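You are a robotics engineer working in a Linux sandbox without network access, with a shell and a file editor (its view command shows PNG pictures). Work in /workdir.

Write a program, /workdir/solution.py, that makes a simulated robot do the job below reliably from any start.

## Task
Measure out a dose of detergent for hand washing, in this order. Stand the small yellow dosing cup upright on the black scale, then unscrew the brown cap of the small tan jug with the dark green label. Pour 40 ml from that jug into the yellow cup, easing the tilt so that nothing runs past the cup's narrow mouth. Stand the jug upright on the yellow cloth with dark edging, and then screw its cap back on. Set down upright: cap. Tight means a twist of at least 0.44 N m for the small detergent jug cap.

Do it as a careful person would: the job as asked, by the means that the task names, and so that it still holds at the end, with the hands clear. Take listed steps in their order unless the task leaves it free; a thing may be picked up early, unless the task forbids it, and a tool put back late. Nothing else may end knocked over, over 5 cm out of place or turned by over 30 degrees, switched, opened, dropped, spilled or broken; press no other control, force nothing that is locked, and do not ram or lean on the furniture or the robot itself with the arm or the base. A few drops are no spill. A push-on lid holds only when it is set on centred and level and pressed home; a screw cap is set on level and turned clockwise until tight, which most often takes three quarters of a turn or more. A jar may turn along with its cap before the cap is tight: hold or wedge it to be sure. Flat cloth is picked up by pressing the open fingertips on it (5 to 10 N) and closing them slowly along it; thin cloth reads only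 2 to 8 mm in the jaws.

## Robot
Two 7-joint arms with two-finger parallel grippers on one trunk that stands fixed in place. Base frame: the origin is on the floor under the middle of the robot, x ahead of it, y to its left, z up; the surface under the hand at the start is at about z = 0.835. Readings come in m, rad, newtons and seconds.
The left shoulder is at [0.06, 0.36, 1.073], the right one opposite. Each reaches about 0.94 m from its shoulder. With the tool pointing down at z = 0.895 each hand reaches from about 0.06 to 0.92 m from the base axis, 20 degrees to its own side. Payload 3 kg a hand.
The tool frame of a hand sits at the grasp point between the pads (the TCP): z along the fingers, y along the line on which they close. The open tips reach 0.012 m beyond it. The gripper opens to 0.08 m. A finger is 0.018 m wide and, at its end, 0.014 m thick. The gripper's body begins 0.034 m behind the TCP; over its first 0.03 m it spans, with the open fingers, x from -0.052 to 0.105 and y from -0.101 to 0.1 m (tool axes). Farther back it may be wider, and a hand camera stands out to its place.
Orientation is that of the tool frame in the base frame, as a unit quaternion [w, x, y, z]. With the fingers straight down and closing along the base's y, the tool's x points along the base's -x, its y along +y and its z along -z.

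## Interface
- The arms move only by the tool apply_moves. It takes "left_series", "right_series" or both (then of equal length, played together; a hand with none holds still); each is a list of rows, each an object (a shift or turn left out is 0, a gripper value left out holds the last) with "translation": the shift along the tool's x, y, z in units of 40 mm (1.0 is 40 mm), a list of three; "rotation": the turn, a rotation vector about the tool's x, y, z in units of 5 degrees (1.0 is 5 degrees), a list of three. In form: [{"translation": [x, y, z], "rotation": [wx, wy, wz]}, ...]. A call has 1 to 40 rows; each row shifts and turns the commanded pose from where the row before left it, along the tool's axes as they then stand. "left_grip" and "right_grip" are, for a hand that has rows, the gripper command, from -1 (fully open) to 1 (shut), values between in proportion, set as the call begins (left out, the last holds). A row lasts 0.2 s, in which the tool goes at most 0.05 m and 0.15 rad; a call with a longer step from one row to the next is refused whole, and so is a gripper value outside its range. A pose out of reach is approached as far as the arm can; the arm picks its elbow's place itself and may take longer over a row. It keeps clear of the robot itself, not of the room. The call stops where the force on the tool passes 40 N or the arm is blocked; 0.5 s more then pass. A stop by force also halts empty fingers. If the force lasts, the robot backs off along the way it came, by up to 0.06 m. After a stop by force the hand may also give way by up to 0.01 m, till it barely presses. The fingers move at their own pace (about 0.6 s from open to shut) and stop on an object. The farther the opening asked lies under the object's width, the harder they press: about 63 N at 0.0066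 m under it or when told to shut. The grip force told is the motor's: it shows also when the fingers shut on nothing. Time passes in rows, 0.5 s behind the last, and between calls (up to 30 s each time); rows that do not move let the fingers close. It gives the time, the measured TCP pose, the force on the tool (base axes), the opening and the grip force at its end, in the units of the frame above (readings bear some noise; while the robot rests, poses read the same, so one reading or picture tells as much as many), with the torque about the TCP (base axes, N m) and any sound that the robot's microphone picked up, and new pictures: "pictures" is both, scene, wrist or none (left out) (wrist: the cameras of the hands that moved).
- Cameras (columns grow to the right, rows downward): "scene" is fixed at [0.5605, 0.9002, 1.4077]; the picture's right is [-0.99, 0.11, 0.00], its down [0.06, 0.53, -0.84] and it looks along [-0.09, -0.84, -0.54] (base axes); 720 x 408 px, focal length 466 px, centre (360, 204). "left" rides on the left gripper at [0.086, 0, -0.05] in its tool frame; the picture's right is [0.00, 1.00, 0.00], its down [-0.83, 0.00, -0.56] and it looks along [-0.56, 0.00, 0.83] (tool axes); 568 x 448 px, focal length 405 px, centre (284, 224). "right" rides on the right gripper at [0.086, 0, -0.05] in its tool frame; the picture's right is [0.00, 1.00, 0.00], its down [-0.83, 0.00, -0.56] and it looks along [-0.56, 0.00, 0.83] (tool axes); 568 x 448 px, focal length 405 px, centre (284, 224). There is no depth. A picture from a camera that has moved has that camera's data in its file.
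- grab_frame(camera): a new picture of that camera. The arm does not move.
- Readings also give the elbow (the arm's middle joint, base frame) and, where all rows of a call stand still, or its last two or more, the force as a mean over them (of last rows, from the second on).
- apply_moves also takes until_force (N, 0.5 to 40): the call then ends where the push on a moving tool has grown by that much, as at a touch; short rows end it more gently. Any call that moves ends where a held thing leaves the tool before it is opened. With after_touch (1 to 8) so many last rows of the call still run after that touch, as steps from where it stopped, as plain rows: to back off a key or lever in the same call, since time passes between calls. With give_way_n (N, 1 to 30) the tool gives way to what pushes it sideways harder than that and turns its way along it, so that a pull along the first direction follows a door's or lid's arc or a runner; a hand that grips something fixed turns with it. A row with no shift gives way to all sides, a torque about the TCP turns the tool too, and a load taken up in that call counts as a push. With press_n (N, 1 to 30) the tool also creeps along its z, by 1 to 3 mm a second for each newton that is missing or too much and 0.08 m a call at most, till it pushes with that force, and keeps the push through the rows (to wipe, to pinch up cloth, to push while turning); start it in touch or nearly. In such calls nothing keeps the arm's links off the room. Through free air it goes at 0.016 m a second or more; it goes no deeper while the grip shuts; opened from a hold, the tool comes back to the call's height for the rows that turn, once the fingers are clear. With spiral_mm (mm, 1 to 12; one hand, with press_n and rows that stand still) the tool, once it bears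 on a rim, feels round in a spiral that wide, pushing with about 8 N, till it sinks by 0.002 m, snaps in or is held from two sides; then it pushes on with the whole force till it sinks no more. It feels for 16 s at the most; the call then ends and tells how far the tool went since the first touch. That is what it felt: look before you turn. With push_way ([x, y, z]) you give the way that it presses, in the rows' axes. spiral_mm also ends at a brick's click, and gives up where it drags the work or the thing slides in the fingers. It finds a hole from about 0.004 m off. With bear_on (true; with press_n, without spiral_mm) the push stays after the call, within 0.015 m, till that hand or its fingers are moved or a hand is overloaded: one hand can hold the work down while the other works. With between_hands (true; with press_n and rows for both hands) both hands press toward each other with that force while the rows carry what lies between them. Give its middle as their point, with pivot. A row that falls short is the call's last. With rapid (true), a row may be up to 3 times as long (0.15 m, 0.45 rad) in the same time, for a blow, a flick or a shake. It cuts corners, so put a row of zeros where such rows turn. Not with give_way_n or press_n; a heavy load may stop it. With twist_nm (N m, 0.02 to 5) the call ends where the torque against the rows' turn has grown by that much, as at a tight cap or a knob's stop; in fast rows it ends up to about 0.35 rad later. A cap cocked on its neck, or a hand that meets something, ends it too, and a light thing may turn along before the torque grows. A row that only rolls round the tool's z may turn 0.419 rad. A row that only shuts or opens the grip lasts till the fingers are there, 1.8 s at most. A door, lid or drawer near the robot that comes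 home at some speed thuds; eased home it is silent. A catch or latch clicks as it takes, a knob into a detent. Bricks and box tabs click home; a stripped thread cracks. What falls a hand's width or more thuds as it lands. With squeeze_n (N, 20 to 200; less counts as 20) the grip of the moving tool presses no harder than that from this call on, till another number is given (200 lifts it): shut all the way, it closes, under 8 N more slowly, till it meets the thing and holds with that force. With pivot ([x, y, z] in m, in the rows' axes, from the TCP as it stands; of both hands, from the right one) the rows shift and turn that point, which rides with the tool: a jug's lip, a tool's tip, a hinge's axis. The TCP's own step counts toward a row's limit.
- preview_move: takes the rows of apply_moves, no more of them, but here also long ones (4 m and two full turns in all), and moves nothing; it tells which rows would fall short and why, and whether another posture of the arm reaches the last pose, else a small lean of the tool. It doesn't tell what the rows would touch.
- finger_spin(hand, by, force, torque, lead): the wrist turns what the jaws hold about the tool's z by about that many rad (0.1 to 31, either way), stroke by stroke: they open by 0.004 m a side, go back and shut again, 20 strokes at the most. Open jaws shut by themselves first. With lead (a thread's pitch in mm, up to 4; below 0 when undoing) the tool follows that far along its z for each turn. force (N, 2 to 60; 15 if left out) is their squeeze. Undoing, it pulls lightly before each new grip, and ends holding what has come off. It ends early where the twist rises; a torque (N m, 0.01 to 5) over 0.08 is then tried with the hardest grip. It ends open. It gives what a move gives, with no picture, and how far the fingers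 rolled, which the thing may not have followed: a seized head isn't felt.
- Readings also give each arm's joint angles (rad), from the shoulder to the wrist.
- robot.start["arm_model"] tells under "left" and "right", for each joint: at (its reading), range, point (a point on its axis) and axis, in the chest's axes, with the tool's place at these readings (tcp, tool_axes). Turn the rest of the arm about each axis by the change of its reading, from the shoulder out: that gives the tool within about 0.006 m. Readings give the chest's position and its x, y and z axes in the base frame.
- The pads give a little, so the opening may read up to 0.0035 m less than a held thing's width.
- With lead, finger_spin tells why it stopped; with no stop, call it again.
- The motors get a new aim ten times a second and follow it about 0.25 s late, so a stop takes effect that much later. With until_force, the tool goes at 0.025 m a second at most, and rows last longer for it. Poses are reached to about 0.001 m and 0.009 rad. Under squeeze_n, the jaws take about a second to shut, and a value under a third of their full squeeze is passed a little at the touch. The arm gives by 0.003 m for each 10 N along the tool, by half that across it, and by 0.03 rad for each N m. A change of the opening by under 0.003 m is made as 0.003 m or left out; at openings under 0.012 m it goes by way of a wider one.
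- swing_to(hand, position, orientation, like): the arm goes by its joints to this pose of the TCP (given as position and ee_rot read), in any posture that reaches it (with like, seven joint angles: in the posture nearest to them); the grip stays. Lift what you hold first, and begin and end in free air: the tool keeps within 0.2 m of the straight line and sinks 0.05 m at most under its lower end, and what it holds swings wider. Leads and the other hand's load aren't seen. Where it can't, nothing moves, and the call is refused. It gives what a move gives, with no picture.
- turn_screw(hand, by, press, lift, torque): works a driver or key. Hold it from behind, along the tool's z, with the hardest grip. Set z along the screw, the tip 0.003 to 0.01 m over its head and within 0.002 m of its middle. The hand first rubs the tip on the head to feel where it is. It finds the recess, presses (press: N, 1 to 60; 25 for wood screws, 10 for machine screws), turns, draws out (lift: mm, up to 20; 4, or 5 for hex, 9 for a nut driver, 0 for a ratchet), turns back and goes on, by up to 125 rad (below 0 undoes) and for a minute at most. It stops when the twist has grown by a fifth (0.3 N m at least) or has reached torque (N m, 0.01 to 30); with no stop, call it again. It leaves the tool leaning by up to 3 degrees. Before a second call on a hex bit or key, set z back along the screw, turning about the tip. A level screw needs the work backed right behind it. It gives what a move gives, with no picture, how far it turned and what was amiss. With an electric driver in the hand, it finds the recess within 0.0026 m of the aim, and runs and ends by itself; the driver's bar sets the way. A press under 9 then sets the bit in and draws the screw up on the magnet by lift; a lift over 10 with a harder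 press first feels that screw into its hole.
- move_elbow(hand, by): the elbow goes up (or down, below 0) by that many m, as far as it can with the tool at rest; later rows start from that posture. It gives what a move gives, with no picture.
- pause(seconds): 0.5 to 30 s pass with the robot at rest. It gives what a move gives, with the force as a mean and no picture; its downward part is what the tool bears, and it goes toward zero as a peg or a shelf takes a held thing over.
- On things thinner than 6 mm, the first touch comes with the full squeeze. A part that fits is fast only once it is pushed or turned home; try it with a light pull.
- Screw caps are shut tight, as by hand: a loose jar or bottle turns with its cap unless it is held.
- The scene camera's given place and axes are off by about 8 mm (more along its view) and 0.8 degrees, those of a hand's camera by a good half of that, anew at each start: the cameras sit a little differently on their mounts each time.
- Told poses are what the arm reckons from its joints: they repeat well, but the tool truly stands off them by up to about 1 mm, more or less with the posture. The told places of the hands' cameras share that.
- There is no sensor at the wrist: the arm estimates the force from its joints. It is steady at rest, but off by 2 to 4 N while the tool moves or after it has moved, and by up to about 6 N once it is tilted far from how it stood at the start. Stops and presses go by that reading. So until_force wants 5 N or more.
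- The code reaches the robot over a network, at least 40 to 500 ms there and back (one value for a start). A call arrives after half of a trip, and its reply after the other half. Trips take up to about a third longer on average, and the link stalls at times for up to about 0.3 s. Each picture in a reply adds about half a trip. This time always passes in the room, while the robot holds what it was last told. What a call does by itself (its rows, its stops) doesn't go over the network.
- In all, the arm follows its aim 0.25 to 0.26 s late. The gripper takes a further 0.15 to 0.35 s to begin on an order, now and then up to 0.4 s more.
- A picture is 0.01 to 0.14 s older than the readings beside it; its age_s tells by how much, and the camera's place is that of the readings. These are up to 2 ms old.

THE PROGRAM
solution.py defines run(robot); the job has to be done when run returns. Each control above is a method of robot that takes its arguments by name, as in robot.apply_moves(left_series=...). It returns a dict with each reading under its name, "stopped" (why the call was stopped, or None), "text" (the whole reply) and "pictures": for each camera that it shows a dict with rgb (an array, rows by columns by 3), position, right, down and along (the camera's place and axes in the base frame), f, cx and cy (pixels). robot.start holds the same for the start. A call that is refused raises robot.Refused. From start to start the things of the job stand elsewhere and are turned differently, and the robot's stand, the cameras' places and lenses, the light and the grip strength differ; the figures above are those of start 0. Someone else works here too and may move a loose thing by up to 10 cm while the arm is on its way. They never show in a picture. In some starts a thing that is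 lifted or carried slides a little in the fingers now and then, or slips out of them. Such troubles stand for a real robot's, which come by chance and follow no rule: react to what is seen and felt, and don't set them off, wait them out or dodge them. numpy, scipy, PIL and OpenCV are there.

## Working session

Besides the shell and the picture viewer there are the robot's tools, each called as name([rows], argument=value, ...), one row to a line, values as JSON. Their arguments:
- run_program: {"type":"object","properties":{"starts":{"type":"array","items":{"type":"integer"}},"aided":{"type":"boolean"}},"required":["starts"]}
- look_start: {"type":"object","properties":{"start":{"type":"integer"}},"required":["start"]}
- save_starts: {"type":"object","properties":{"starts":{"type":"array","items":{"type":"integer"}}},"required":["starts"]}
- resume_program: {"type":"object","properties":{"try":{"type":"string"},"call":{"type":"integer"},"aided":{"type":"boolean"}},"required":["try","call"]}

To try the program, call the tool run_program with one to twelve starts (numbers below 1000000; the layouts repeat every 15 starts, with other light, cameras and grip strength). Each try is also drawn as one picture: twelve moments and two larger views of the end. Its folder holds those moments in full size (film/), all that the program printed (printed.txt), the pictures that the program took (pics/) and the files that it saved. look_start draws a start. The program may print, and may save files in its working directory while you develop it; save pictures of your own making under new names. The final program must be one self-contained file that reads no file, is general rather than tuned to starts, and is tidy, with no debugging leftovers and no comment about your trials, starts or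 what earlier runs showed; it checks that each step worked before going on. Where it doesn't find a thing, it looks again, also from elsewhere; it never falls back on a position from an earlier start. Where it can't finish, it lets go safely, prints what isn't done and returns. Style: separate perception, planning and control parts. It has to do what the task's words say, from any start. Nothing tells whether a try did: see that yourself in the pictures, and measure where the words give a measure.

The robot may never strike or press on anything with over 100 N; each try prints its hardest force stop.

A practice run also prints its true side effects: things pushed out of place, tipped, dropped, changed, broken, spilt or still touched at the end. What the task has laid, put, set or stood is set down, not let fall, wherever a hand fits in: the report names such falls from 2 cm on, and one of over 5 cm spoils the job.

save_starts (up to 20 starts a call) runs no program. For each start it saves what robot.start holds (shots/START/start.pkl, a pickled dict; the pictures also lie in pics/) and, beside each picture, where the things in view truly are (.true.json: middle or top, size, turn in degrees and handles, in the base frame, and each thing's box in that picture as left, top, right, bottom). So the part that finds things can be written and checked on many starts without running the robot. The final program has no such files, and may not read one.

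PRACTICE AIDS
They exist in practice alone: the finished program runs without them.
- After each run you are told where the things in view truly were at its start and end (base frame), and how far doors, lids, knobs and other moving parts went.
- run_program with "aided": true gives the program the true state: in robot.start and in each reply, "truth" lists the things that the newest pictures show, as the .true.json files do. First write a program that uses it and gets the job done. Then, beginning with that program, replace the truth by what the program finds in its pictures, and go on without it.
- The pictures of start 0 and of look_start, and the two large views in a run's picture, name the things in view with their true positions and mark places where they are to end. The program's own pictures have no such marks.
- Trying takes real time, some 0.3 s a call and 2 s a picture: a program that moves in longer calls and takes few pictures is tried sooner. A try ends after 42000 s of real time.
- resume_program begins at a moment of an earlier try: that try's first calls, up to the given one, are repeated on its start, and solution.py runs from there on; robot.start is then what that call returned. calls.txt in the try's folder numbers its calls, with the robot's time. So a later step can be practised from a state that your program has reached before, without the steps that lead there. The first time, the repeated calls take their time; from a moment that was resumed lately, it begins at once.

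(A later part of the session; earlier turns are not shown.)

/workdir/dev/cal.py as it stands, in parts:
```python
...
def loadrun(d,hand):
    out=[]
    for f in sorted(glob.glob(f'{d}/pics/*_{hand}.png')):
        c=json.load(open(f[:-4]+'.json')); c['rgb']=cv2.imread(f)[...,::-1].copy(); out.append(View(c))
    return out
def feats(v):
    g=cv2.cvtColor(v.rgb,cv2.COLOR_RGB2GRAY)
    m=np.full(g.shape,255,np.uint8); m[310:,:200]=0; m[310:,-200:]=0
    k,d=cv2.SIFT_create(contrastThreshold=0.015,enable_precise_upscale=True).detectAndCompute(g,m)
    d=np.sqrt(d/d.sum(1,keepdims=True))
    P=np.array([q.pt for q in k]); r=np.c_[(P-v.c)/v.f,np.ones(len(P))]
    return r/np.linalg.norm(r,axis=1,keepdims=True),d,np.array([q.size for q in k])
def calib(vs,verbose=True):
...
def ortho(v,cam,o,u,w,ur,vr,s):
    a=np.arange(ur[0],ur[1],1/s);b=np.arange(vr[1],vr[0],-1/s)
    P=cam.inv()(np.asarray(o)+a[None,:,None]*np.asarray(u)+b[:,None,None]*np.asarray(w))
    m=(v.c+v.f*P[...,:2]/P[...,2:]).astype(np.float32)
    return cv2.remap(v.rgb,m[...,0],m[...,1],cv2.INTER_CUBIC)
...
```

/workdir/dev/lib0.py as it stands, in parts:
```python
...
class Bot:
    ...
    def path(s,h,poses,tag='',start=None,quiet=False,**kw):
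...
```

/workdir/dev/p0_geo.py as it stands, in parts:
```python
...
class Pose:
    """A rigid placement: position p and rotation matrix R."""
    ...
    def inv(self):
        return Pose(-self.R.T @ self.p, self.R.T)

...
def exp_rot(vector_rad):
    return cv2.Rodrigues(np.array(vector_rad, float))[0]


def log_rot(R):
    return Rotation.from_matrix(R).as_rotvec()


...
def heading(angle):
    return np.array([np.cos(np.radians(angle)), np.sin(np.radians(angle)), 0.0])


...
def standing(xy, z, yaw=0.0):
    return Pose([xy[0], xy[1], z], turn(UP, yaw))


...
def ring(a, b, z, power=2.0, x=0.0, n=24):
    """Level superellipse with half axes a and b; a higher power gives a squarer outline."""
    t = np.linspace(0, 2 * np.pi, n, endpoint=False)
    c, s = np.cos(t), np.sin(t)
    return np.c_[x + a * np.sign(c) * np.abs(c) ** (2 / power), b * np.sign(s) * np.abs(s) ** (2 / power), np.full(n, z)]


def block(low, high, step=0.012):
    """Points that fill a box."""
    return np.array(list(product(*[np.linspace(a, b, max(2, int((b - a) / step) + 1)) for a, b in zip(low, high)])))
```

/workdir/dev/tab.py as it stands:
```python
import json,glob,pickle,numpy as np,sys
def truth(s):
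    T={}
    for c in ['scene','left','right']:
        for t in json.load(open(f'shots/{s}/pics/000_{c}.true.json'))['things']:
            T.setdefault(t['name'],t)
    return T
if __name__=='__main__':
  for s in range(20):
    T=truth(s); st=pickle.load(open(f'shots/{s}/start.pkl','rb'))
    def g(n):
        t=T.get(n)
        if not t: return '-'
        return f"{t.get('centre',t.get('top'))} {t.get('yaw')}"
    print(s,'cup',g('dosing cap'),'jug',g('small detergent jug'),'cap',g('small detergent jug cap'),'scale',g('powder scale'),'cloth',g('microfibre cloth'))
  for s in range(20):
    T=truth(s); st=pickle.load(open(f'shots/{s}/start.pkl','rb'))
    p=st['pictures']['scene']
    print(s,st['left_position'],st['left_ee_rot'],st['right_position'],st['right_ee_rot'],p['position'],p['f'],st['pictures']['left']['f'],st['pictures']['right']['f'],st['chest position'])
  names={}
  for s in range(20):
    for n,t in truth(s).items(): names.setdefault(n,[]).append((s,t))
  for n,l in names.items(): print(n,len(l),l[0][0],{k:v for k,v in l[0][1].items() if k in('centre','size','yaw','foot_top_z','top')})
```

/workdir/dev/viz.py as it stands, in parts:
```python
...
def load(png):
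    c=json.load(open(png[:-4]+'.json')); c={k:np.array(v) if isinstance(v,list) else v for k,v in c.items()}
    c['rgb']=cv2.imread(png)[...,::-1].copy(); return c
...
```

View /workdir/view/a.png

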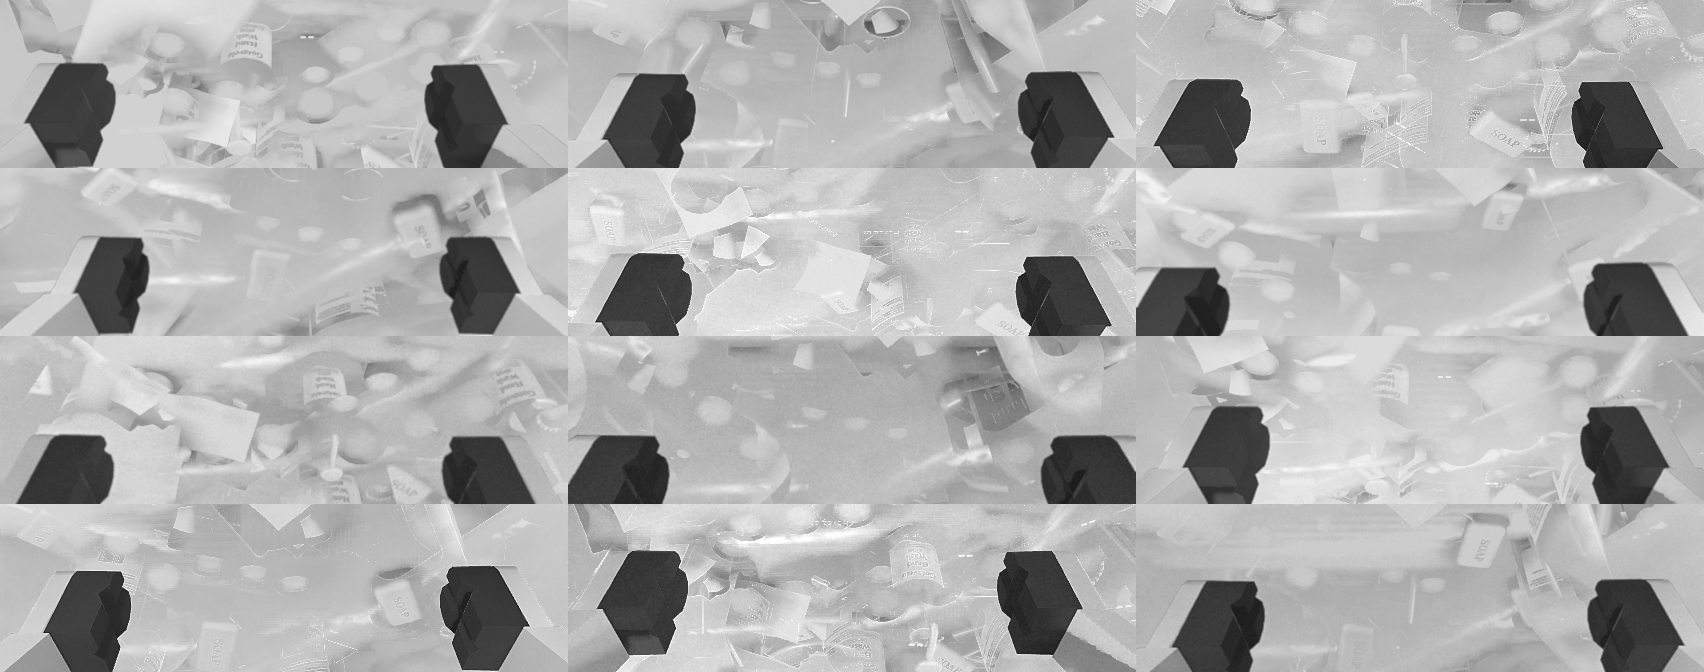

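```bash
cd /workdir; cat > /tmp/f.py <<'E'
import sys; sys.path.insert(0,'/workdir/dev')
from cal import *
CAM=Pose([0.086,0,-0.05],np.column_stack([[0,1,0],[-0.8269,0,-0.5624],[-0.5624,0,0.8269]]))
def fingers(vs):
    G=np.array([v.rgb.max(2)/np.percentile(v.rgb.max(2),85) for v in vs]).max(0)
    dark=cv2.morphologyEx((G<0.55).astype(np.uint8),cv2.MORPH_OPEN,np.ones((5,5))); dark[:280]=0
    n,lab,st,ce=cv2.connectedComponentsWithStats(dark)
    out=[]
    for side in(-1,1):
        k=max([k for k in range(1,n) if side*(ce[k,0]-284)>0],key=lambda k:st[k,4]); r,c=np.nonzero(lab==k)
        out.append([side*np.partition(side*c,15)[15],np.partition(r,30)[30]])
    return np.array(out)
def prep(vs):
    F=[feats(v) for v in vs]; M=[]
    for i,j in combinations(range(len(vs)),2):
        mm=[a for a,b in cv2.BFMatcher().knnMatch(F[i][1],F[j][1],k=2) if a.distance<0.8*b.distance]
        a=np.array([m.queryIdx for m in mm],int);b=np.array([m.trainIdx for m in mm],int)
        if len(a): M.append((i,j,F[i][0][a],F[j][0][b],1/np.maximum(1,np.maximum(F[i][2][a],F[j][2][b])/5)))
    def miss(x):
        mount=Pose(x[:3],exp_rot(x[3:])); out=[];dep=[]
        for i,j,a,b,w in M:
            A=vs[i].told@mount;B=vs[j].told@mount
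            a=a@A.R.T;b=b@B.R.T;n=np.cross(a,b);nn=np.linalg.norm(n,axis=1);t=B.p-A.p
            out.append(n@t/nn); dep.append((np.cross(t,b)*n).sum(1)/nn**2)
        return np.concatenate(out),np.concatenate(dep)
    return miss,np.concatenate([m[4] for m in M])
D=[];X=[]
for s in [0,4,8,11,13,15]:
  for h in('left','right'):
    vs=loadrun(f'/workdir/runs/011_start{s}',h); m=calib(vs,0); miss,W=prep(vs); x=np.r_[m.p,log_rot(m.R)]
    e,d=miss(x); D.append((s,h,vs,miss,W,(np.abs(e)<0.002)&(d>.1)&(d<.9),fingers(vs))); X.append(x)
pr=np.r_[[0.006]*3,[0.008]*3]
def fres(x,k,vs,fg):
    C=(CAM@Pose(x[:3],exp_rot(x[3:]))).inv(); out=[]
    for i,side in enumerate((-1,1)):
        P=C([[k[0],side*k[4],k[1]],[k[2],side*0.05,k[3]]]); q=vs[0].c+vs[0].f*P[:,:2]/P[:,2:]; out+=[q[0,0]-fg[i,0],q[1,1]-fg[i,1]]
    return np.array(out)
k0=np.array([-0.004,0.010,0.007,0.010,0.04])
def res(z):
    k=z[-5:]; out=[(k-k0)/[.004,.004,.004,.004,.001]]
    for n,(s,h,vs,miss,W,ok,fg) in enumerate(D):
        x=z[6*n:6*n+6]; out+=[(miss(x)[0]*W)[ok]/0.0007/np.sqrt(max(1,ok.sum()/60)),x/pr,fres(x,k,vs,fg)/1.0]
    return np.concatenate(out)
r=least_squares(res,np.r_[np.concatenate(X),k0],loss='soft_l1',x_scale=0.005); z=r.x; print(z[-5:].round(4))
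from tab import truth
rows=[]
for n,(s,h,vs,miss,W,ok,fg) in enumerate(D):
    x=z[6*n:6*n+6]; print(s,h,(x[:3]*1e3).round(1),np.degrees(x[3:]).round(2),fres(x,z[-5:],vs,fg).round(1),'%.2f'%(1e3*np.median(np.abs(miss(x)[0][ok]))))
    sc=np.array(truth(s)['powder scale']['centre']);m=Pose(x[:3],exp_rot(x[3:]))
    for i in ((1,2,5) if h=='left' else (3,4)):
        im=ortho(vs[i],vs[i].told@m,sc+[-0.085,0,0.009],[0,-1,0],[1,0,0],(-0.04,0.04),(-0.02,0.02),3000)
        for y in(-.031,.031): cv2.line(im,(int((y+.04)*3000),0),(int((y+.04)*3000),999),(255,0,0))
        for y in(-.013,.013): cv2.line(im,(0,int((y+.02)*3000)),(999,int((y+.02)*3000)),(255,0,0))
        rows.append(im)
cv2.imwrite('/workdir/view/a.png',np.vstack([np.hstack(rows[i:i+5]) for i in range(0,30,5)])[...,::-1])
E
python3 /tmp/f.py
```

```text
[-0.0051  0.0114  0.0061  0.0111  0.04  ]
0 left [ 2.9  2.5 -1.9] [-0.04  0.2  -0.2 ] [-0.   0.1 -0.1  0.2] 0.36
0 right [0.  1.4 2. ] [-0.24 -0.44  0.33] [-0.  -0.3 -0.2  0.3] 0.56
4 left [ 1.7 -0.2  2.2] [-0.23  0.13 -0.56] [-1.4 -1.4 -0.   0.5] 0.70
4 right [-2.3 -0.7 -8.9] [-0.01 -0.22 -0.13] [-0.  -1.2 -0.6  1.2] 0.64
8 left [-0.1 -1.3  2.7] [-0.05 -0.27 -0.32] [-0.1 -0.2  0.3  0. ] 0.29
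8 right [ 3.5 -0.4 11.3] [-0.05 -0.01  0.54] [ 0.   0.3 -0.5 -0.2] 0.52
11 left [ 0.3 -3.5  3.8] [ 0.18  0.4  -0.39] [ 0.1 -0.3 -0.1  0.5] 0.40
11 right [ 0.4  1.1 15.2] [ 0.23 -0.47  0.14] [ 0.  -0.2  0.2  0.2] 0.50
13 left [-1.1  2.  -1.6] [ 0.45 -0.16  0.05] [ 0.1  0.  -0.   0. ] 0.29
13 right [-0.9  2.5 -2. ] [0.02 0.47 0.67] [ 0.   1.2 -0.1 -0.7] 0.47
15 left [ 1.4  5.9 -1.5] [-0.54  0.43 -0.16] [ 0.   0.3  0.5 -0.4] 0.40
15 right [-1.6  0.9  2.4] [-0.19  0.05  0.09] [ 0.2 -0.2  0.2 -0. ] 0.60
```

View /workdir/view/a.png

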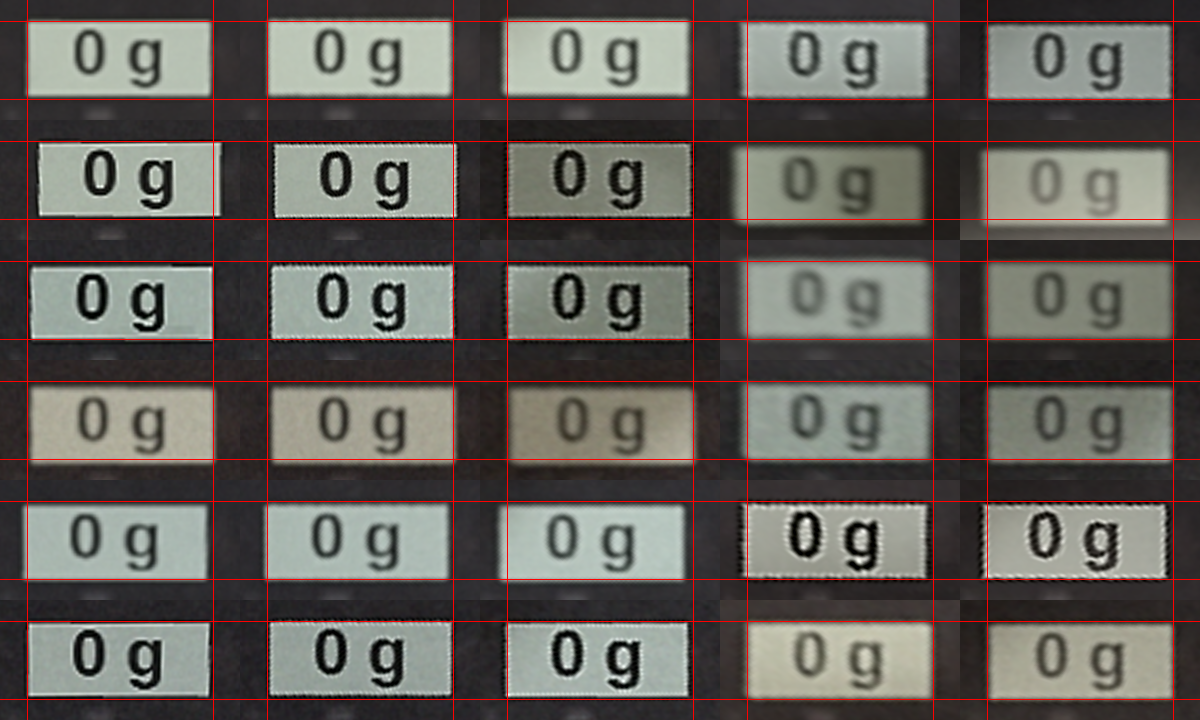

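```bash
cd /workdir; python3 - <<'E'
import re
s=open('/tmp/f.py').read()
s=s[:s.index('D=[];X=[]')].replace("a=a@A.R.T;b=b@B.R.T;","a=und(a,x)@A.R.T;b=und(b,x)@B.R.T;").replace("mount=Pose(x[:3],exp_rot(x[3:])); out","mount=Pose(x[:3],exp_rot(x[3:6])); out")
s+='''
def und(a,x):
    u=a[:,:2]/a[:,2:]; u=u*(1+x[6]+x[7]*(u**2).sum(1,keepdims=True)); r=np.c_[u,np.ones(len(u))]; return r/np.linalg.norm(r,axis=1,keepdims=True)
pr=np.r_[[0.006]*3,[0.008]*3,.03,.1]
for s in [0,4,8,11,13,15]:
  for h in('left','right'):
    vs=loadrun(f'/workdir/runs/011_start{s}',h); m=calib(vs,0); miss,W=prep(vs); x=np.r_[m.p,log_rot(m.R),0,0]
    e0,d=miss(x); ok=(np.abs(e0)<0.003)&(d>.1)&(d<.9)
    r=least_squares(lambda x:np.r_[(miss(x)[0]*W)[ok]/0.0005,x/pr],x,loss='cauchy',x_scale=pr); x=r.x
    print(s,h,x[6:].round(3),(x[:3]*1e3).round(1),np.degrees(x[3:6]).round(2),'%.2f -> %.2f'%(1e3*np.median(np.abs(e0[ok])),1e3*np.median(np.abs(miss(x)[0][ok]))))
'''
exec(s)
E
```

```text
0 left [-0.016 -0.   ] [ 2.5  0.4 -8.6] [-0.32  0.26 -0.23] 0.36 -> 0.32
0 right [-0.012 -0.002] [ 1.1  1.4 -4.4] [-0.32 -0.56  0.33] 0.61 -> 0.57
4 left [-0.01   0.009] [ 4.6  1.9 -0.4] [ 0.03 -0.23 -0.56] 0.68 -> 0.62
4 right [-0.017  0.005] [ -0.9   0.2 -18.3] [-0.08 -0.36 -0.07] 0.63 -> 0.59
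8 left [-0.005 -0.002] [-0.1 -1.3  0.6] [-0.04 -0.26 -0.33] 0.34 -> 0.31
8 right [-0.014 -0.007] [5.4 1.6 4.6] [ 0.18 -0.21  0.61] 0.58 -> 0.58
11 left [ 0.01  -0.001] [ 0.1 -3.5  7.8] [ 0.23  0.44 -0.4 ] 0.43 -> 0.40
11 right [0.005 0.005] [-1.  -0.3 20. ] [ 0.2  -0.29  0.11] 0.52 -> 0.50
13 left [ 0.001 -0.002] [-1.1  2.3 -1.4] [ 0.49 -0.15  0.07] 0.30 -> 0.30
13 right [0.008 0.013] [-1.6  0.8  0.4] [-0.31  0.47  0.86] 0.58 -> 0.50
15 left [0.004 0.   ] [ 0.4  8.3 -0.2] [-0.21  0.54 -0.17] 0.43 -> 0.39
15 right [-0.002 -0.004] [-3.4  2.5 -0. ] [-0.    0.2   0.16] 0.63 -> 0.62
```

```bash
cd /workdir; cat > dev/p1_things.py <<'E'


# ---------------------------------------------------------------------------- what is known of robot and things

COUNTER_Z = 0.835
OPEN_GAP = 0.08
CAMERA_ON_TOOL = Pose([0.086, 0, -0.05], np.column_stack([[0, 1, 0], [-0.8269, 0, -0.5624], [-0.5624, 0, 0.8269]]))
PAD_MARKS = np.array([[-0.0051, 0.04, 0.0114], [0.0061, 0.05, 0.0111]])  # innermost and topmost point of a pad in the picture


def drum(r_low, r_high, z_low, z_high):
    return np.vstack([ring(r_low, r_low, z_low), ring(r_high, r_high, z_high)])


def rod(start, end, radius):
    ball = radius * np.vstack([ring(np.cos(a), np.cos(a), np.sin(a), n=8) for a in (-1.2, -0.5, 0, 0.5, 1.2)])
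    return np.vstack([ball + start, ball + end])


# A shape is a list of convex point sets; its origin lies in the middle of its foot.
CUP_RADIUS, CUP_HEIGHT = 0.028, 0.057
CUP = [drum(0.025, CUP_RADIUS, 0, CUP_HEIGHT)]

CROWN_WIDTH, CAP_HEIGHT = 0.029, 0.042
CAP = [drum(0.019, 0.019, 0, 0.017), drum(CROWN_WIDTH / 2, CROWN_WIDTH / 2, 0.017, CAP_HEIGHT)]

# The jug's z runs up through its neck and its x points to its handle.
JUG_WIDTH, NECK_RADIUS, NECK_TOP, CAP_SEAT = 0.062, 0.0145, 0.176, 0.163
JUG = [
    np.vstack([ring(0.038, 0.029, 0, 4), ring(0.0405, 0.031, 0.005, 4), ring(0.0405, 0.031, 0.12, 4), ring(0.017, 0.017, 0.16)]),
    drum(NECK_RADIUS, NECK_RADIUS, 0.155, NECK_TOP),
    np.vstack([ring(0.019, 0.023, z, 4, 0.058) for z in (0.002, 0.045)]),
    rod([0.067, 0, 0.05], [0.067, 0, 0.12], 0.0075),
    rod([0.067, 0, 0.12], [0.03, 0, 0.145], 0.0075),
]
JUG_MIDDLE = 0.018  # of its footprint, from the neck's axis toward the handle

# The scale's x points from its display to its pan.
SCALE_HALF, SCALE_HEIGHT = np.array([0.11, 0.085]), 0.018
PAN_AT = np.array([0.018, 0, SCALE_HEIGHT])
DISPLAY_AT, DISPLAY_HALF = np.array([-0.085, 0, SCALE_HEIGHT]), np.array([0.01275, 0.03075])
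E
cat > dev/p2_view.py <<'E'


# ============================================================================ perception


class Camera:
    """A hand's camera: how it truly sits on its mount, and what colour it gives to the counter."""

    def __init__(self):
        self.mount = Pose()
        self.white = np.ones(3)

    def calibrate(self, views):
        """Learn both from pictures of the same still scene that were taken with open jaws."""
        self.white = np.median([counter_colour(view.rgb) for view in views], axis=0)
        features = [sift_features(view) for view in views]
        pairs = [(views[i], views[j], *match_features(features[i], features[j])) for i, j in combinations(range(len(views)), 2)]
        weights = np.concatenate([pair[4] for pair in pairs])
        pads = pad_outline(views)
        spread = np.repeat([0.006, 0.008], 3)

        def ray_gaps():
            gaps, depths = [], []
            for first, second, a, b, _ in pairs:
                A, B = first.pose, second.pose
                a, b = a @ A.R.T, b @ B.R.T
                normal = np.cross(a, b)
                size = np.maximum(np.linalg.norm(normal, axis=1), 1e-6)
                gaps.append(normal @ (B.p - A.p) / size)
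                depths.append(np.sum(np.cross(B.p - A.p, b) * normal, axis=1) / size**2)
            return np.concatenate(gaps), np.concatenate(depths)

        def misfit(x, used, noise):
            self.mount = Pose(x[:3], exp_rot(x[3:]))
            into_camera = (CAMERA_ON_TOOL @ self.mount).inv()
            marks = [np.diag(views[0].pixels(into_camera(PAD_MARKS * [1, side, 1]))) - seen for side, seen in pads]
            return np.concatenate([(ray_gaps()[0] * weights)[used] / noise, x / spread, *np.repeat(marks, 4, axis=0) / 4])

        x, self.mount = np.zeros(6), Pose()
        for gate, noise in ((0.03, 0.004), (0.005, 0.0015), (0.0025, 0.001)):
            gaps, depths = ray_gaps()
            used = (np.abs(gaps) < gate) & (depths > 0.1) & (depths < 0.9)
            x = least_squares(misfit, x, loss="soft_l1", x_scale=spread, args=(used, noise)).x
            self.mount = Pose(x[:3], exp_rot(x[3:]))
        return used.sum() >= 40


def counter_colour(rgb):
    """Colour of the bright but not burnt-out half of a picture, scaled to a mean of one."""
    pixels = rgb[:320:4, ::4].reshape(-1, 3).astype(float)
    pixels = pixels[pixels.max(1) < 250]
    colour = np.median(pixels[pixels.min(1) >= np.percentile(pixels.min(1), 55)], axis=0)
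    return colour / colour.mean()


def sift_features(view):
    points, descriptors = cv2.SIFT_create(contrastThreshold=0.015, enable_precise_upscale=True).detectAndCompute(
        cv2.cvtColor(view.rgb, cv2.COLOR_RGB2GRAY), view.clear_of_fingers(margin=0.004).astype(np.uint8))
    rays = view.rays_in_camera(np.array([point.pt for point in points]))
    return rays, np.sqrt(descriptors / descriptors.sum(1, keepdims=True)), np.array([point.size for point in points])


def match_features(a, b):
    """Rays to the features that two pictures share, and a weight that falls with the feature's size."""
    matches = [best for best, second in cv2.BFMatcher().knnMatch(a[1], b[1], k=2) if best.distance < 0.8 * second.distance]
    i, j = np.array([m.queryIdx for m in matches], int), np.array([m.trainIdx for m in matches], int)
    return a[0][i], b[0][j], 5 / np.maximum(5, np.maximum(a[2][i], b[2][j]))


def pad_outline(views):
    """Innermost column and top row of each black finger pad: the patches that are dark in every picture."""
    brightest = np.max([view.rgb.max(2) / np.percentile(view.rgb.max(2), 85) for view in views], axis=0)
    dark = cv2.morphologyEx((brightest < 0.55).astype(np.uint8), cv2.MORPH_OPEN, np.ones((5, 5)))
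    dark[:280] = 0
    _, labels, stats, middles = cv2.connectedComponentsWithStats(dark)
    found = []
    for side in (-1, 1):
        areas = stats[1:, cv2.CC_STAT_AREA] * (side * (middles[1:, 0] - dark.shape[1] / 2) > 0)
        if areas.size and areas.max() > 1500:
            rows, columns = np.nonzero(labels == 1 + areas.argmax())
            found.append((side, np.array([side * np.sort(side * columns)[15], np.sort(rows)[30]])))
    return found


class View:
    """One picture of a hand's camera."""

    def __init__(self, picture, camera, gap):
        self.rgb, self.f, self.camera, self.gap = np.ascontiguousarray(picture["rgb"]), picture["f"], camera, gap
        self.centre = np.array([picture["cx"], picture["cy"]]) - 0.5
        axes = np.column_stack([picture["right"], picture["down"], picture["along"]])
        self.told = Pose(picture["position"], Rotation.from_matrix(axes).as_matrix())
        self.maps = {}

    @property
    def pose(self):
        return self.told @ self.camera.mount

    def pixels(self, in_camera):
        return self.centre + self.f * in_camera[..., :2] / np.maximum(in_camera[..., 2:], 0.005)

    def project(self, points):
        return self.pixels(self.pose.inv()(points))

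    def shows(self, points, margin=4):
        pixels = self.project(points)
        return np.all((pixels > margin) & (pixels < np.array(self.rgb.shape[1::-1]) - margin), axis=-1)

    def rays_in_camera(self, pixels):
        rays = np.c_[(pixels - self.centre) / self.f, np.ones(len(pixels))]
        return rays / np.linalg.norm(rays, axis=1, keepdims=True)

    def on_level(self, pixels, z):
        """Where the rays through these pixels meet the level z."""
        pose = self.pose
        rays = self.rays_in_camera(np.reshape(pixels, (-1, 2))) @ pose.R.T
        return pose.p + rays * ((z - pose.p[2]) / np.minimum(rays[:, 2], -0.05))[:, None]

    def sample(self, image, points):
        """The image's values at a grid of points in the room."""
        return cv2.remap(image, self.project(points).astype(np.float32), None, cv2.INTER_LINEAR)

    def silhouette(self, shape, pose):
        return paint(self.outlines(shape, pose), self.rgb.shape[:2])

    def outlines(self, shape, pose):
        into_camera = self.pose.inv() @ pose
        return [cv2.convexHull(self.pixels(into_camera(part)).astype(np.float32))[:, 0] for part in shape]

    def clear_of_fingers(self, margin=0.0015):
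        inner = self.gap / 2 - margin
        finger = np.vstack([block([-0.009 - margin, inner, 0.012 + margin], [0.009 + margin, inner + 0.017 + 2 * margin, 0], 1),
                            block([-0.012 - margin, inner, -0.034], [0.012 + margin, inner + 0.032, -0.01], 1)])
        return self.silhouette([finger, finger * [1, -1, 1]], self.told @ CAMERA_ON_TOOL.inv()) == 0


def paint(outlines, size):
    mask = np.zeros(size, np.uint8)
    for outline in outlines:
        cv2.fillConvexPoly(mask, np.round(outline * 16).astype(np.int32), 1, shift=4)
    return mask
E
cat > dev/ds.py <<'E'
import sys,glob,pickle,json,time,os
sys.path.insert(0,'/workdir/dev')
for f in sorted(glob.glob('/workdir/dev/p[0-9]_*.py')): exec(compile(open(f).read(),f,'exec'))
from tab import truth as _truth
def pic(f):
    c=json.load(open(f[:-4]+'.json')); c['rgb']=cv2.imread(f)[...,::-1].copy(); return c
def survey(s,run='011'):
    out={}
    for h in('left','right'):
        cam=Camera(); vs=[View(pic(f),cam,0.08) for f in sorted(glob.glob(f'/workdir/runs/{run}_start{s}/pics/*_{h}.png'))]
        cf=f'/tmp/cal_{run}_{s}_{h}.pkl'
        if os.path.exists(cf): p,R,cam.white=pickle.load(open(cf,'rb')); cam.mount=Pose(p,R)
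        else: cam.calibrate(vs); pickle.dump((cam.mount.p,cam.mount.R,cam.white),open(cf,'wb'))
        out[h]=vs
    return out
def poses(T):
    o={}
    if 'dosing cap' in T: o['cup']=standing(T['dosing cap']['centre'],T['dosing cap']['foot_top_z'][0])
    if 'small detergent jug' in T:
        j=T['small detergent jug']; o['jug']=standing(np.array(j['centre'])-0.018*heading(j['yaw']),j['foot_top_z'][0],j['yaw'])
    if 'small detergent jug cap' in T: c=T['small detergent jug cap']; o['cap']=standing(c['centre'],c['foot_top_z'][0])
    if 'powder scale' in T: o['scale']=standing(T['powder scale']['centre'],COUNTER_Z,T['powder scale']['yaw']+90)
    if 'microfibre cloth' in T: o['cloth']=standing(T['microfibre cloth']['centre'],COUNTER_Z)
    return o
def start_poses(s):
    os.chdir('/workdir'); return poses(_truth(s%15))
def draw(v,items,z=2,crop=True,pad=15):
    im=cv2.resize(v.rgb,None,fx=z,fy=z,interpolation=cv2.INTER_CUBIC); allp=[]
    for shape,pose,col in items:
        o=[(q+0.5)*z-0.5 for q in v.outlines(shape,pose)]; allp+=o
        m=paint(o,im.shape[:2]); im[(m-cv2.erode(m,np.ones((3,3))))>0]=col
    if crop:
        P=np.vstack(allp); lo=np.maximum(P.min(0)-pad*z,0).astype(int); hi=np.maximum(P.max(0)+pad*z,lo+5).astype(int); im=im[lo[1]:hi[1],lo[0]:hi[0]]
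    return im
def sheet(ims,out='/workdir/view/a.png',W=1900):
    rows=[];cur=[];w=0
    for i in ims:
        if i.size==0: continue
        if i.ndim==2: i=np.dstack([i]*3)
        if w+i.shape[1]>W and cur: rows.append(cur);cur=[];w=0
        cur.append(i[:,:W]);w+=i.shape[1]+2
    rows.append(cur); M=np.zeros((sum(max(i.shape[0] for i in r)+2 for r in rows),W,3),np.uint8);y=0
    for r in rows:
        x=0
        for i in r: M[y:y+i.shape[0],x:x+i.shape[1]]=i;x+=i.shape[1]+2
        y+=max(i.shape[0] for i in r)+2
    cv2.imwrite(out,M[...,::-1])
E
cat > /tmp/g.py <<'E'
exec(open('/workdir/dev/ds.py').read())
ims=[]
for s in [0,4,8,11,13,15]:
    t=time.time(); S=survey(s); print(s,[(S[h][0].camera.white.round(2),(S[h][0].camera.mount.p*1e3).round(1)) for h in S],round(time.time()-t,1))
for s in [8,13]:
    S=survey(s);P=start_poses(s)
    for v in S['left'][2:5]+S['right'][1:4]:
        ims.append(draw(v,[(JUG,P['jug'],(0,255,255)),(CAP,P['cap'],(0,255,0))],z=2))
    for v in S['left'][1:4]: ims.append(draw(v,[(CUP,P['cup'],(0,0,255))],z=2))
v=survey(11)['right'][1]; ims.append((v.rgb*(0.5+0.5*v.clear_of_fingers()[...,None])).astype(np.uint8)[250:])
sheet(ims)
E
python3 /tmp/g.py
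```

```text
0 [(array([1.06, 0.99, 0.95]), array([ 3. ,  2.2, -1.8])), (array([1.03, 0.97, 1.  ]), array([0.3, 1.3, 1.7]))] 1.5
4 [(array([1.05, 0.98, 0.97]), array([2.4, 0.4, 3.3])), (array([1.05, 0.99, 0.97]), array([ -1.3,  -1.1, -10. ]))] 1.5
8 [(array([1.04, 0.99, 0.97]), array([-0.1, -1.1,  3. ])), (array([1.05, 0.98, 0.97]), array([ 3.7, -0.5, 11.1]))] 1.7
11 [(array([1.11, 0.97, 0.92]), array([ 0.3, -4.1,  3.2])), (array([1.03, 0.98, 0.99]), array([ 0.2,  1. , 15.2]))] 2.3
13 [(array([1.03, 0.98, 0.99]), array([-1.3,  1.9, -1.9])), (array([1.06, 0.97, 0.97]), array([-0.8,  2.2, -2.3]))] 1.7
15 [(array([1.03, 0.98, 0.99]), array([ 1. ,  6.3, -1. ])), (array([1.1 , 0.97, 0.93]), array([-2.1,  1. ,  2.3]))] 1.6
```

View /workdir/view/a.png

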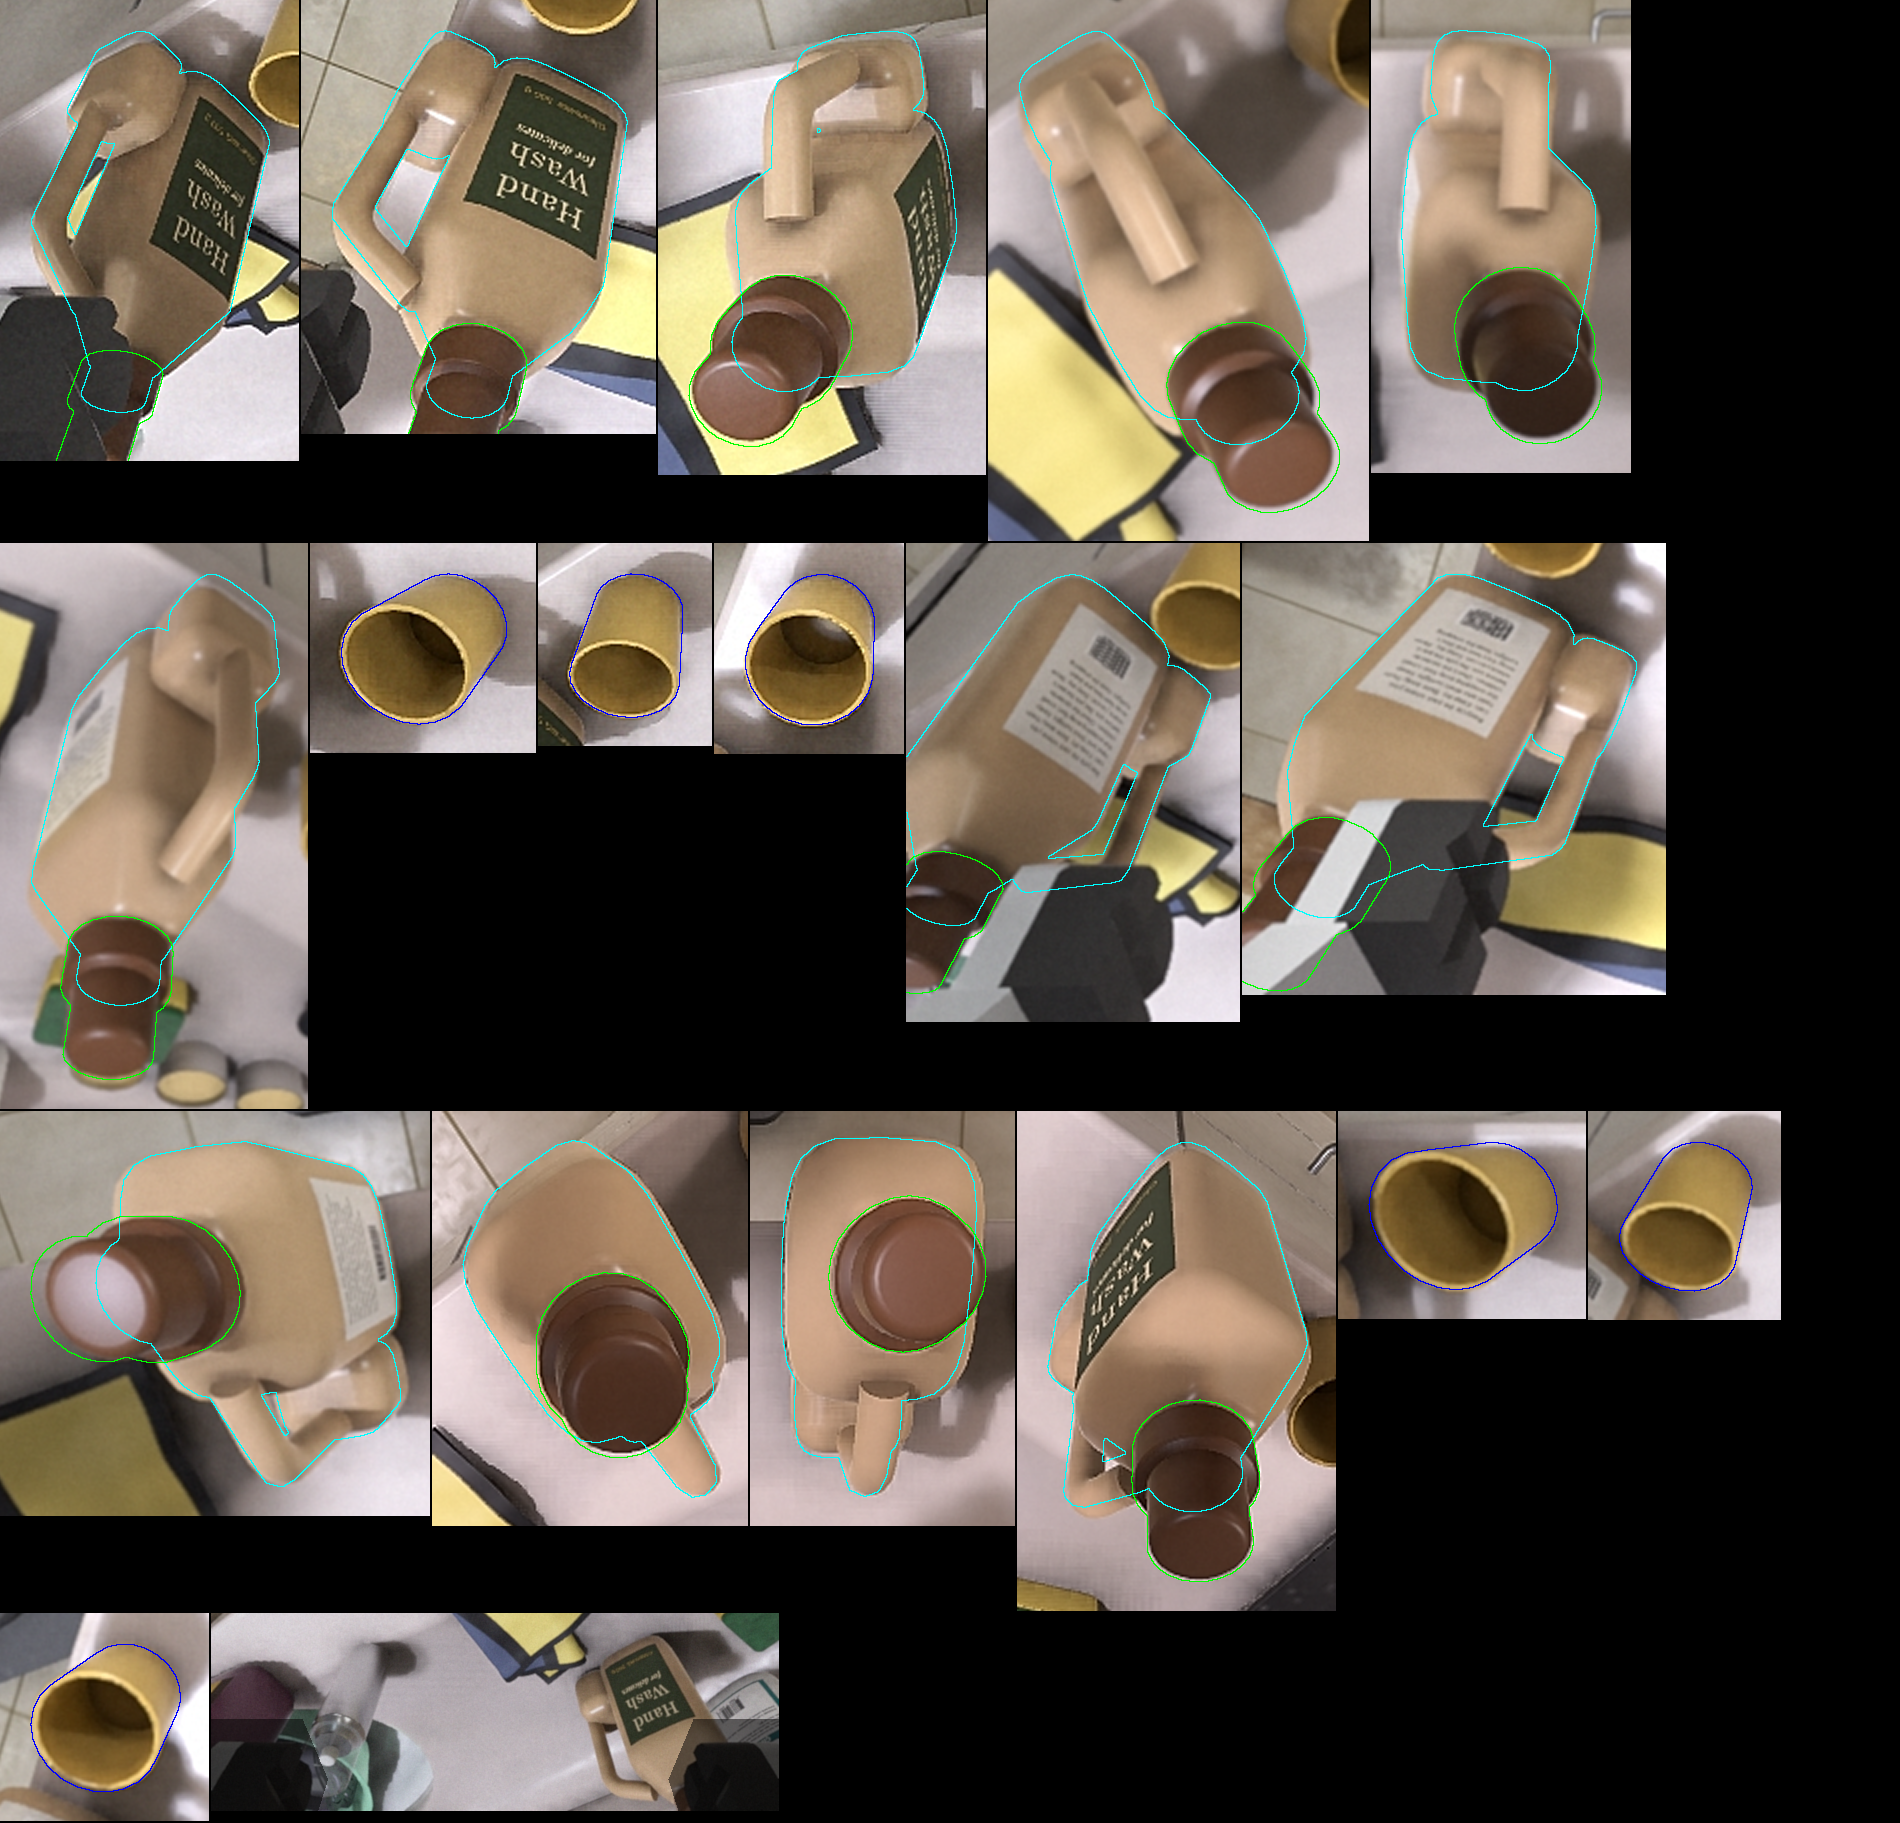

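```bash
cd /workdir; python3 - <<'E'
s=open('dev/p1_things.py').read()
s=s.replace("CUP_RADIUS, CUP_HEIGHT = 0.028, 0.057\nCUP = [drum(0.025,","CUP_RADIUS, CUP_HEIGHT = 0.027, 0.057\nCUP = [drum(0.0243,")
s=s.replace("CAP = [drum(0.019, 0.019, 0, 0.017), drum(CROWN_WIDTH / 2, CROWN_WIDTH / 2, 0.017, CAP_HEIGHT)]","CAP = [drum(0.0184, 0.0184, 0, 0.016), np.vstack([drum(0.0146, 0.0142, 0.016, 0.039), ring(0.012, 0.012, CAP_HEIGHT)])]")
s=s.replace("ring(0.0405, 0.031, 0.12, 4), ring(0.017, 0.017, 0.16)]),","ring(0.0405, 0.031, 0.122, 4),\n               ring(0.031, 0.026, 0.142, 3), ring(0.017, 0.017, 0.16)]),")
s=s.replace("np.vstack([ring(0.019, 0.023, z, 4, 0.058) for z in (0.002, 0.045)]),","np.vstack([ring(0.017, 0.021, 0.002, 3, 0.058), ring(0.019, 0.023, 0.042, 4, 0.058), ring(0.014, 0.018, 0.05, 4, 0.058)]),")
s=s.replace("rod([0.067, 0, 0.05], [0.067, 0, 0.12], 0.0075),\n    rod([0.067, 0, 0.12], [0.03, 0, 0.145], 0.0075),","rod([0.067, 0, 0.05], [0.066, 0, 0.122], 0.0072),\n    rod([0.066, 0, 0.122], [0.034, 0, 0.143], 0.0072),")
open('dev/p1_things.py','w').write(s)
E
cat > /tmp/g.py <<'E'
exec(open('/workdir/dev/ds.py').read())
C={k:[] for k in('cup','cap','jug','rest')}
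def chroma(v):
    x=np.log(cv2.GaussianBlur(v.rgb.astype(np.float32),(0,0),0.8)/v.camera.white+3); return np.dstack([x[...,0]-x[...,1],x[...,1]-x[...,2],x[...,1]])
for s in [0,4,8,11,13,15]:
    S=survey(s);P=start_poses(s)
    for v in S['left']+S['right']:
        x=chroma(v); ok=v.clear_of_fingers()
        M=dict(cup=v.silhouette(CUP,P['cup']),cap=v.silhouette(CAP,P['cap']),jug=v.silhouette(JUG,P['jug']))
        D={k:cv2.dilate(m,np.ones((11,11)))>0 for k,m in M.items()};E={k:cv2.erode(m,np.ones((9,9)))>0 for k,m in M.items()}
        C['cup'].append(x[E['cup']&~D['jug']&~D['cap']&ok]);C['cap'].append(x[E['cap']&ok]);C['jug'].append(x[E['jug']&~D['cap']&~D['cup']&ok]);C['rest'].append(x[~D['jug']&~D['cap']&~D['cup']&ok][::3])
ims=[]
for ax in((0,1),(0,2)):
  for k,l in C.items():
    X=np.vstack(l)
    H=np.histogram2d(X[:,ax[1]],X[:,0],bins=(225,150),range=((-0.3,1.5) if ax[1]==1 else (2.2,5.8),(-0.3,0.9)))[0]
    im=cv2.applyColorMap((255*np.log1p(H)/np.log1p(H.max())).astype(np.uint8)[::-1],cv2.COLORMAP_TURBO)[...,::-1]; im=cv2.resize(im,None,fx=3,fy=3,interpolation=0).copy()
    for a in np.arange(-.2,.9,.2): x=int((a+.3)/1.2*450); cv2.line(im,(x,0),(x,675),(255,255,255)); cv2.putText(im,'%.1f'%a,(x,670),0,.4,(255,255,255))
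    for a in (np.arange(-.2,1.5,.2) if ax[1]==1 else np.arange(2.5,5.8,.5)): y=675-int(((a+.3)/1.8 if ax[1]==1 else (a-2.2)/3.6)*675); cv2.line(im,(0,y),(450,y),(255,255,255)); cv2.putText(im,'%.1f'%a,(0,y),0,.4,(255,255,255))
    cv2.putText(im,k,(200,20),0,.7,(255,255,255),2); ims.append(im)
sheet(ims)
E
python3 /tmp/g.py
```

```text
(no output)
```

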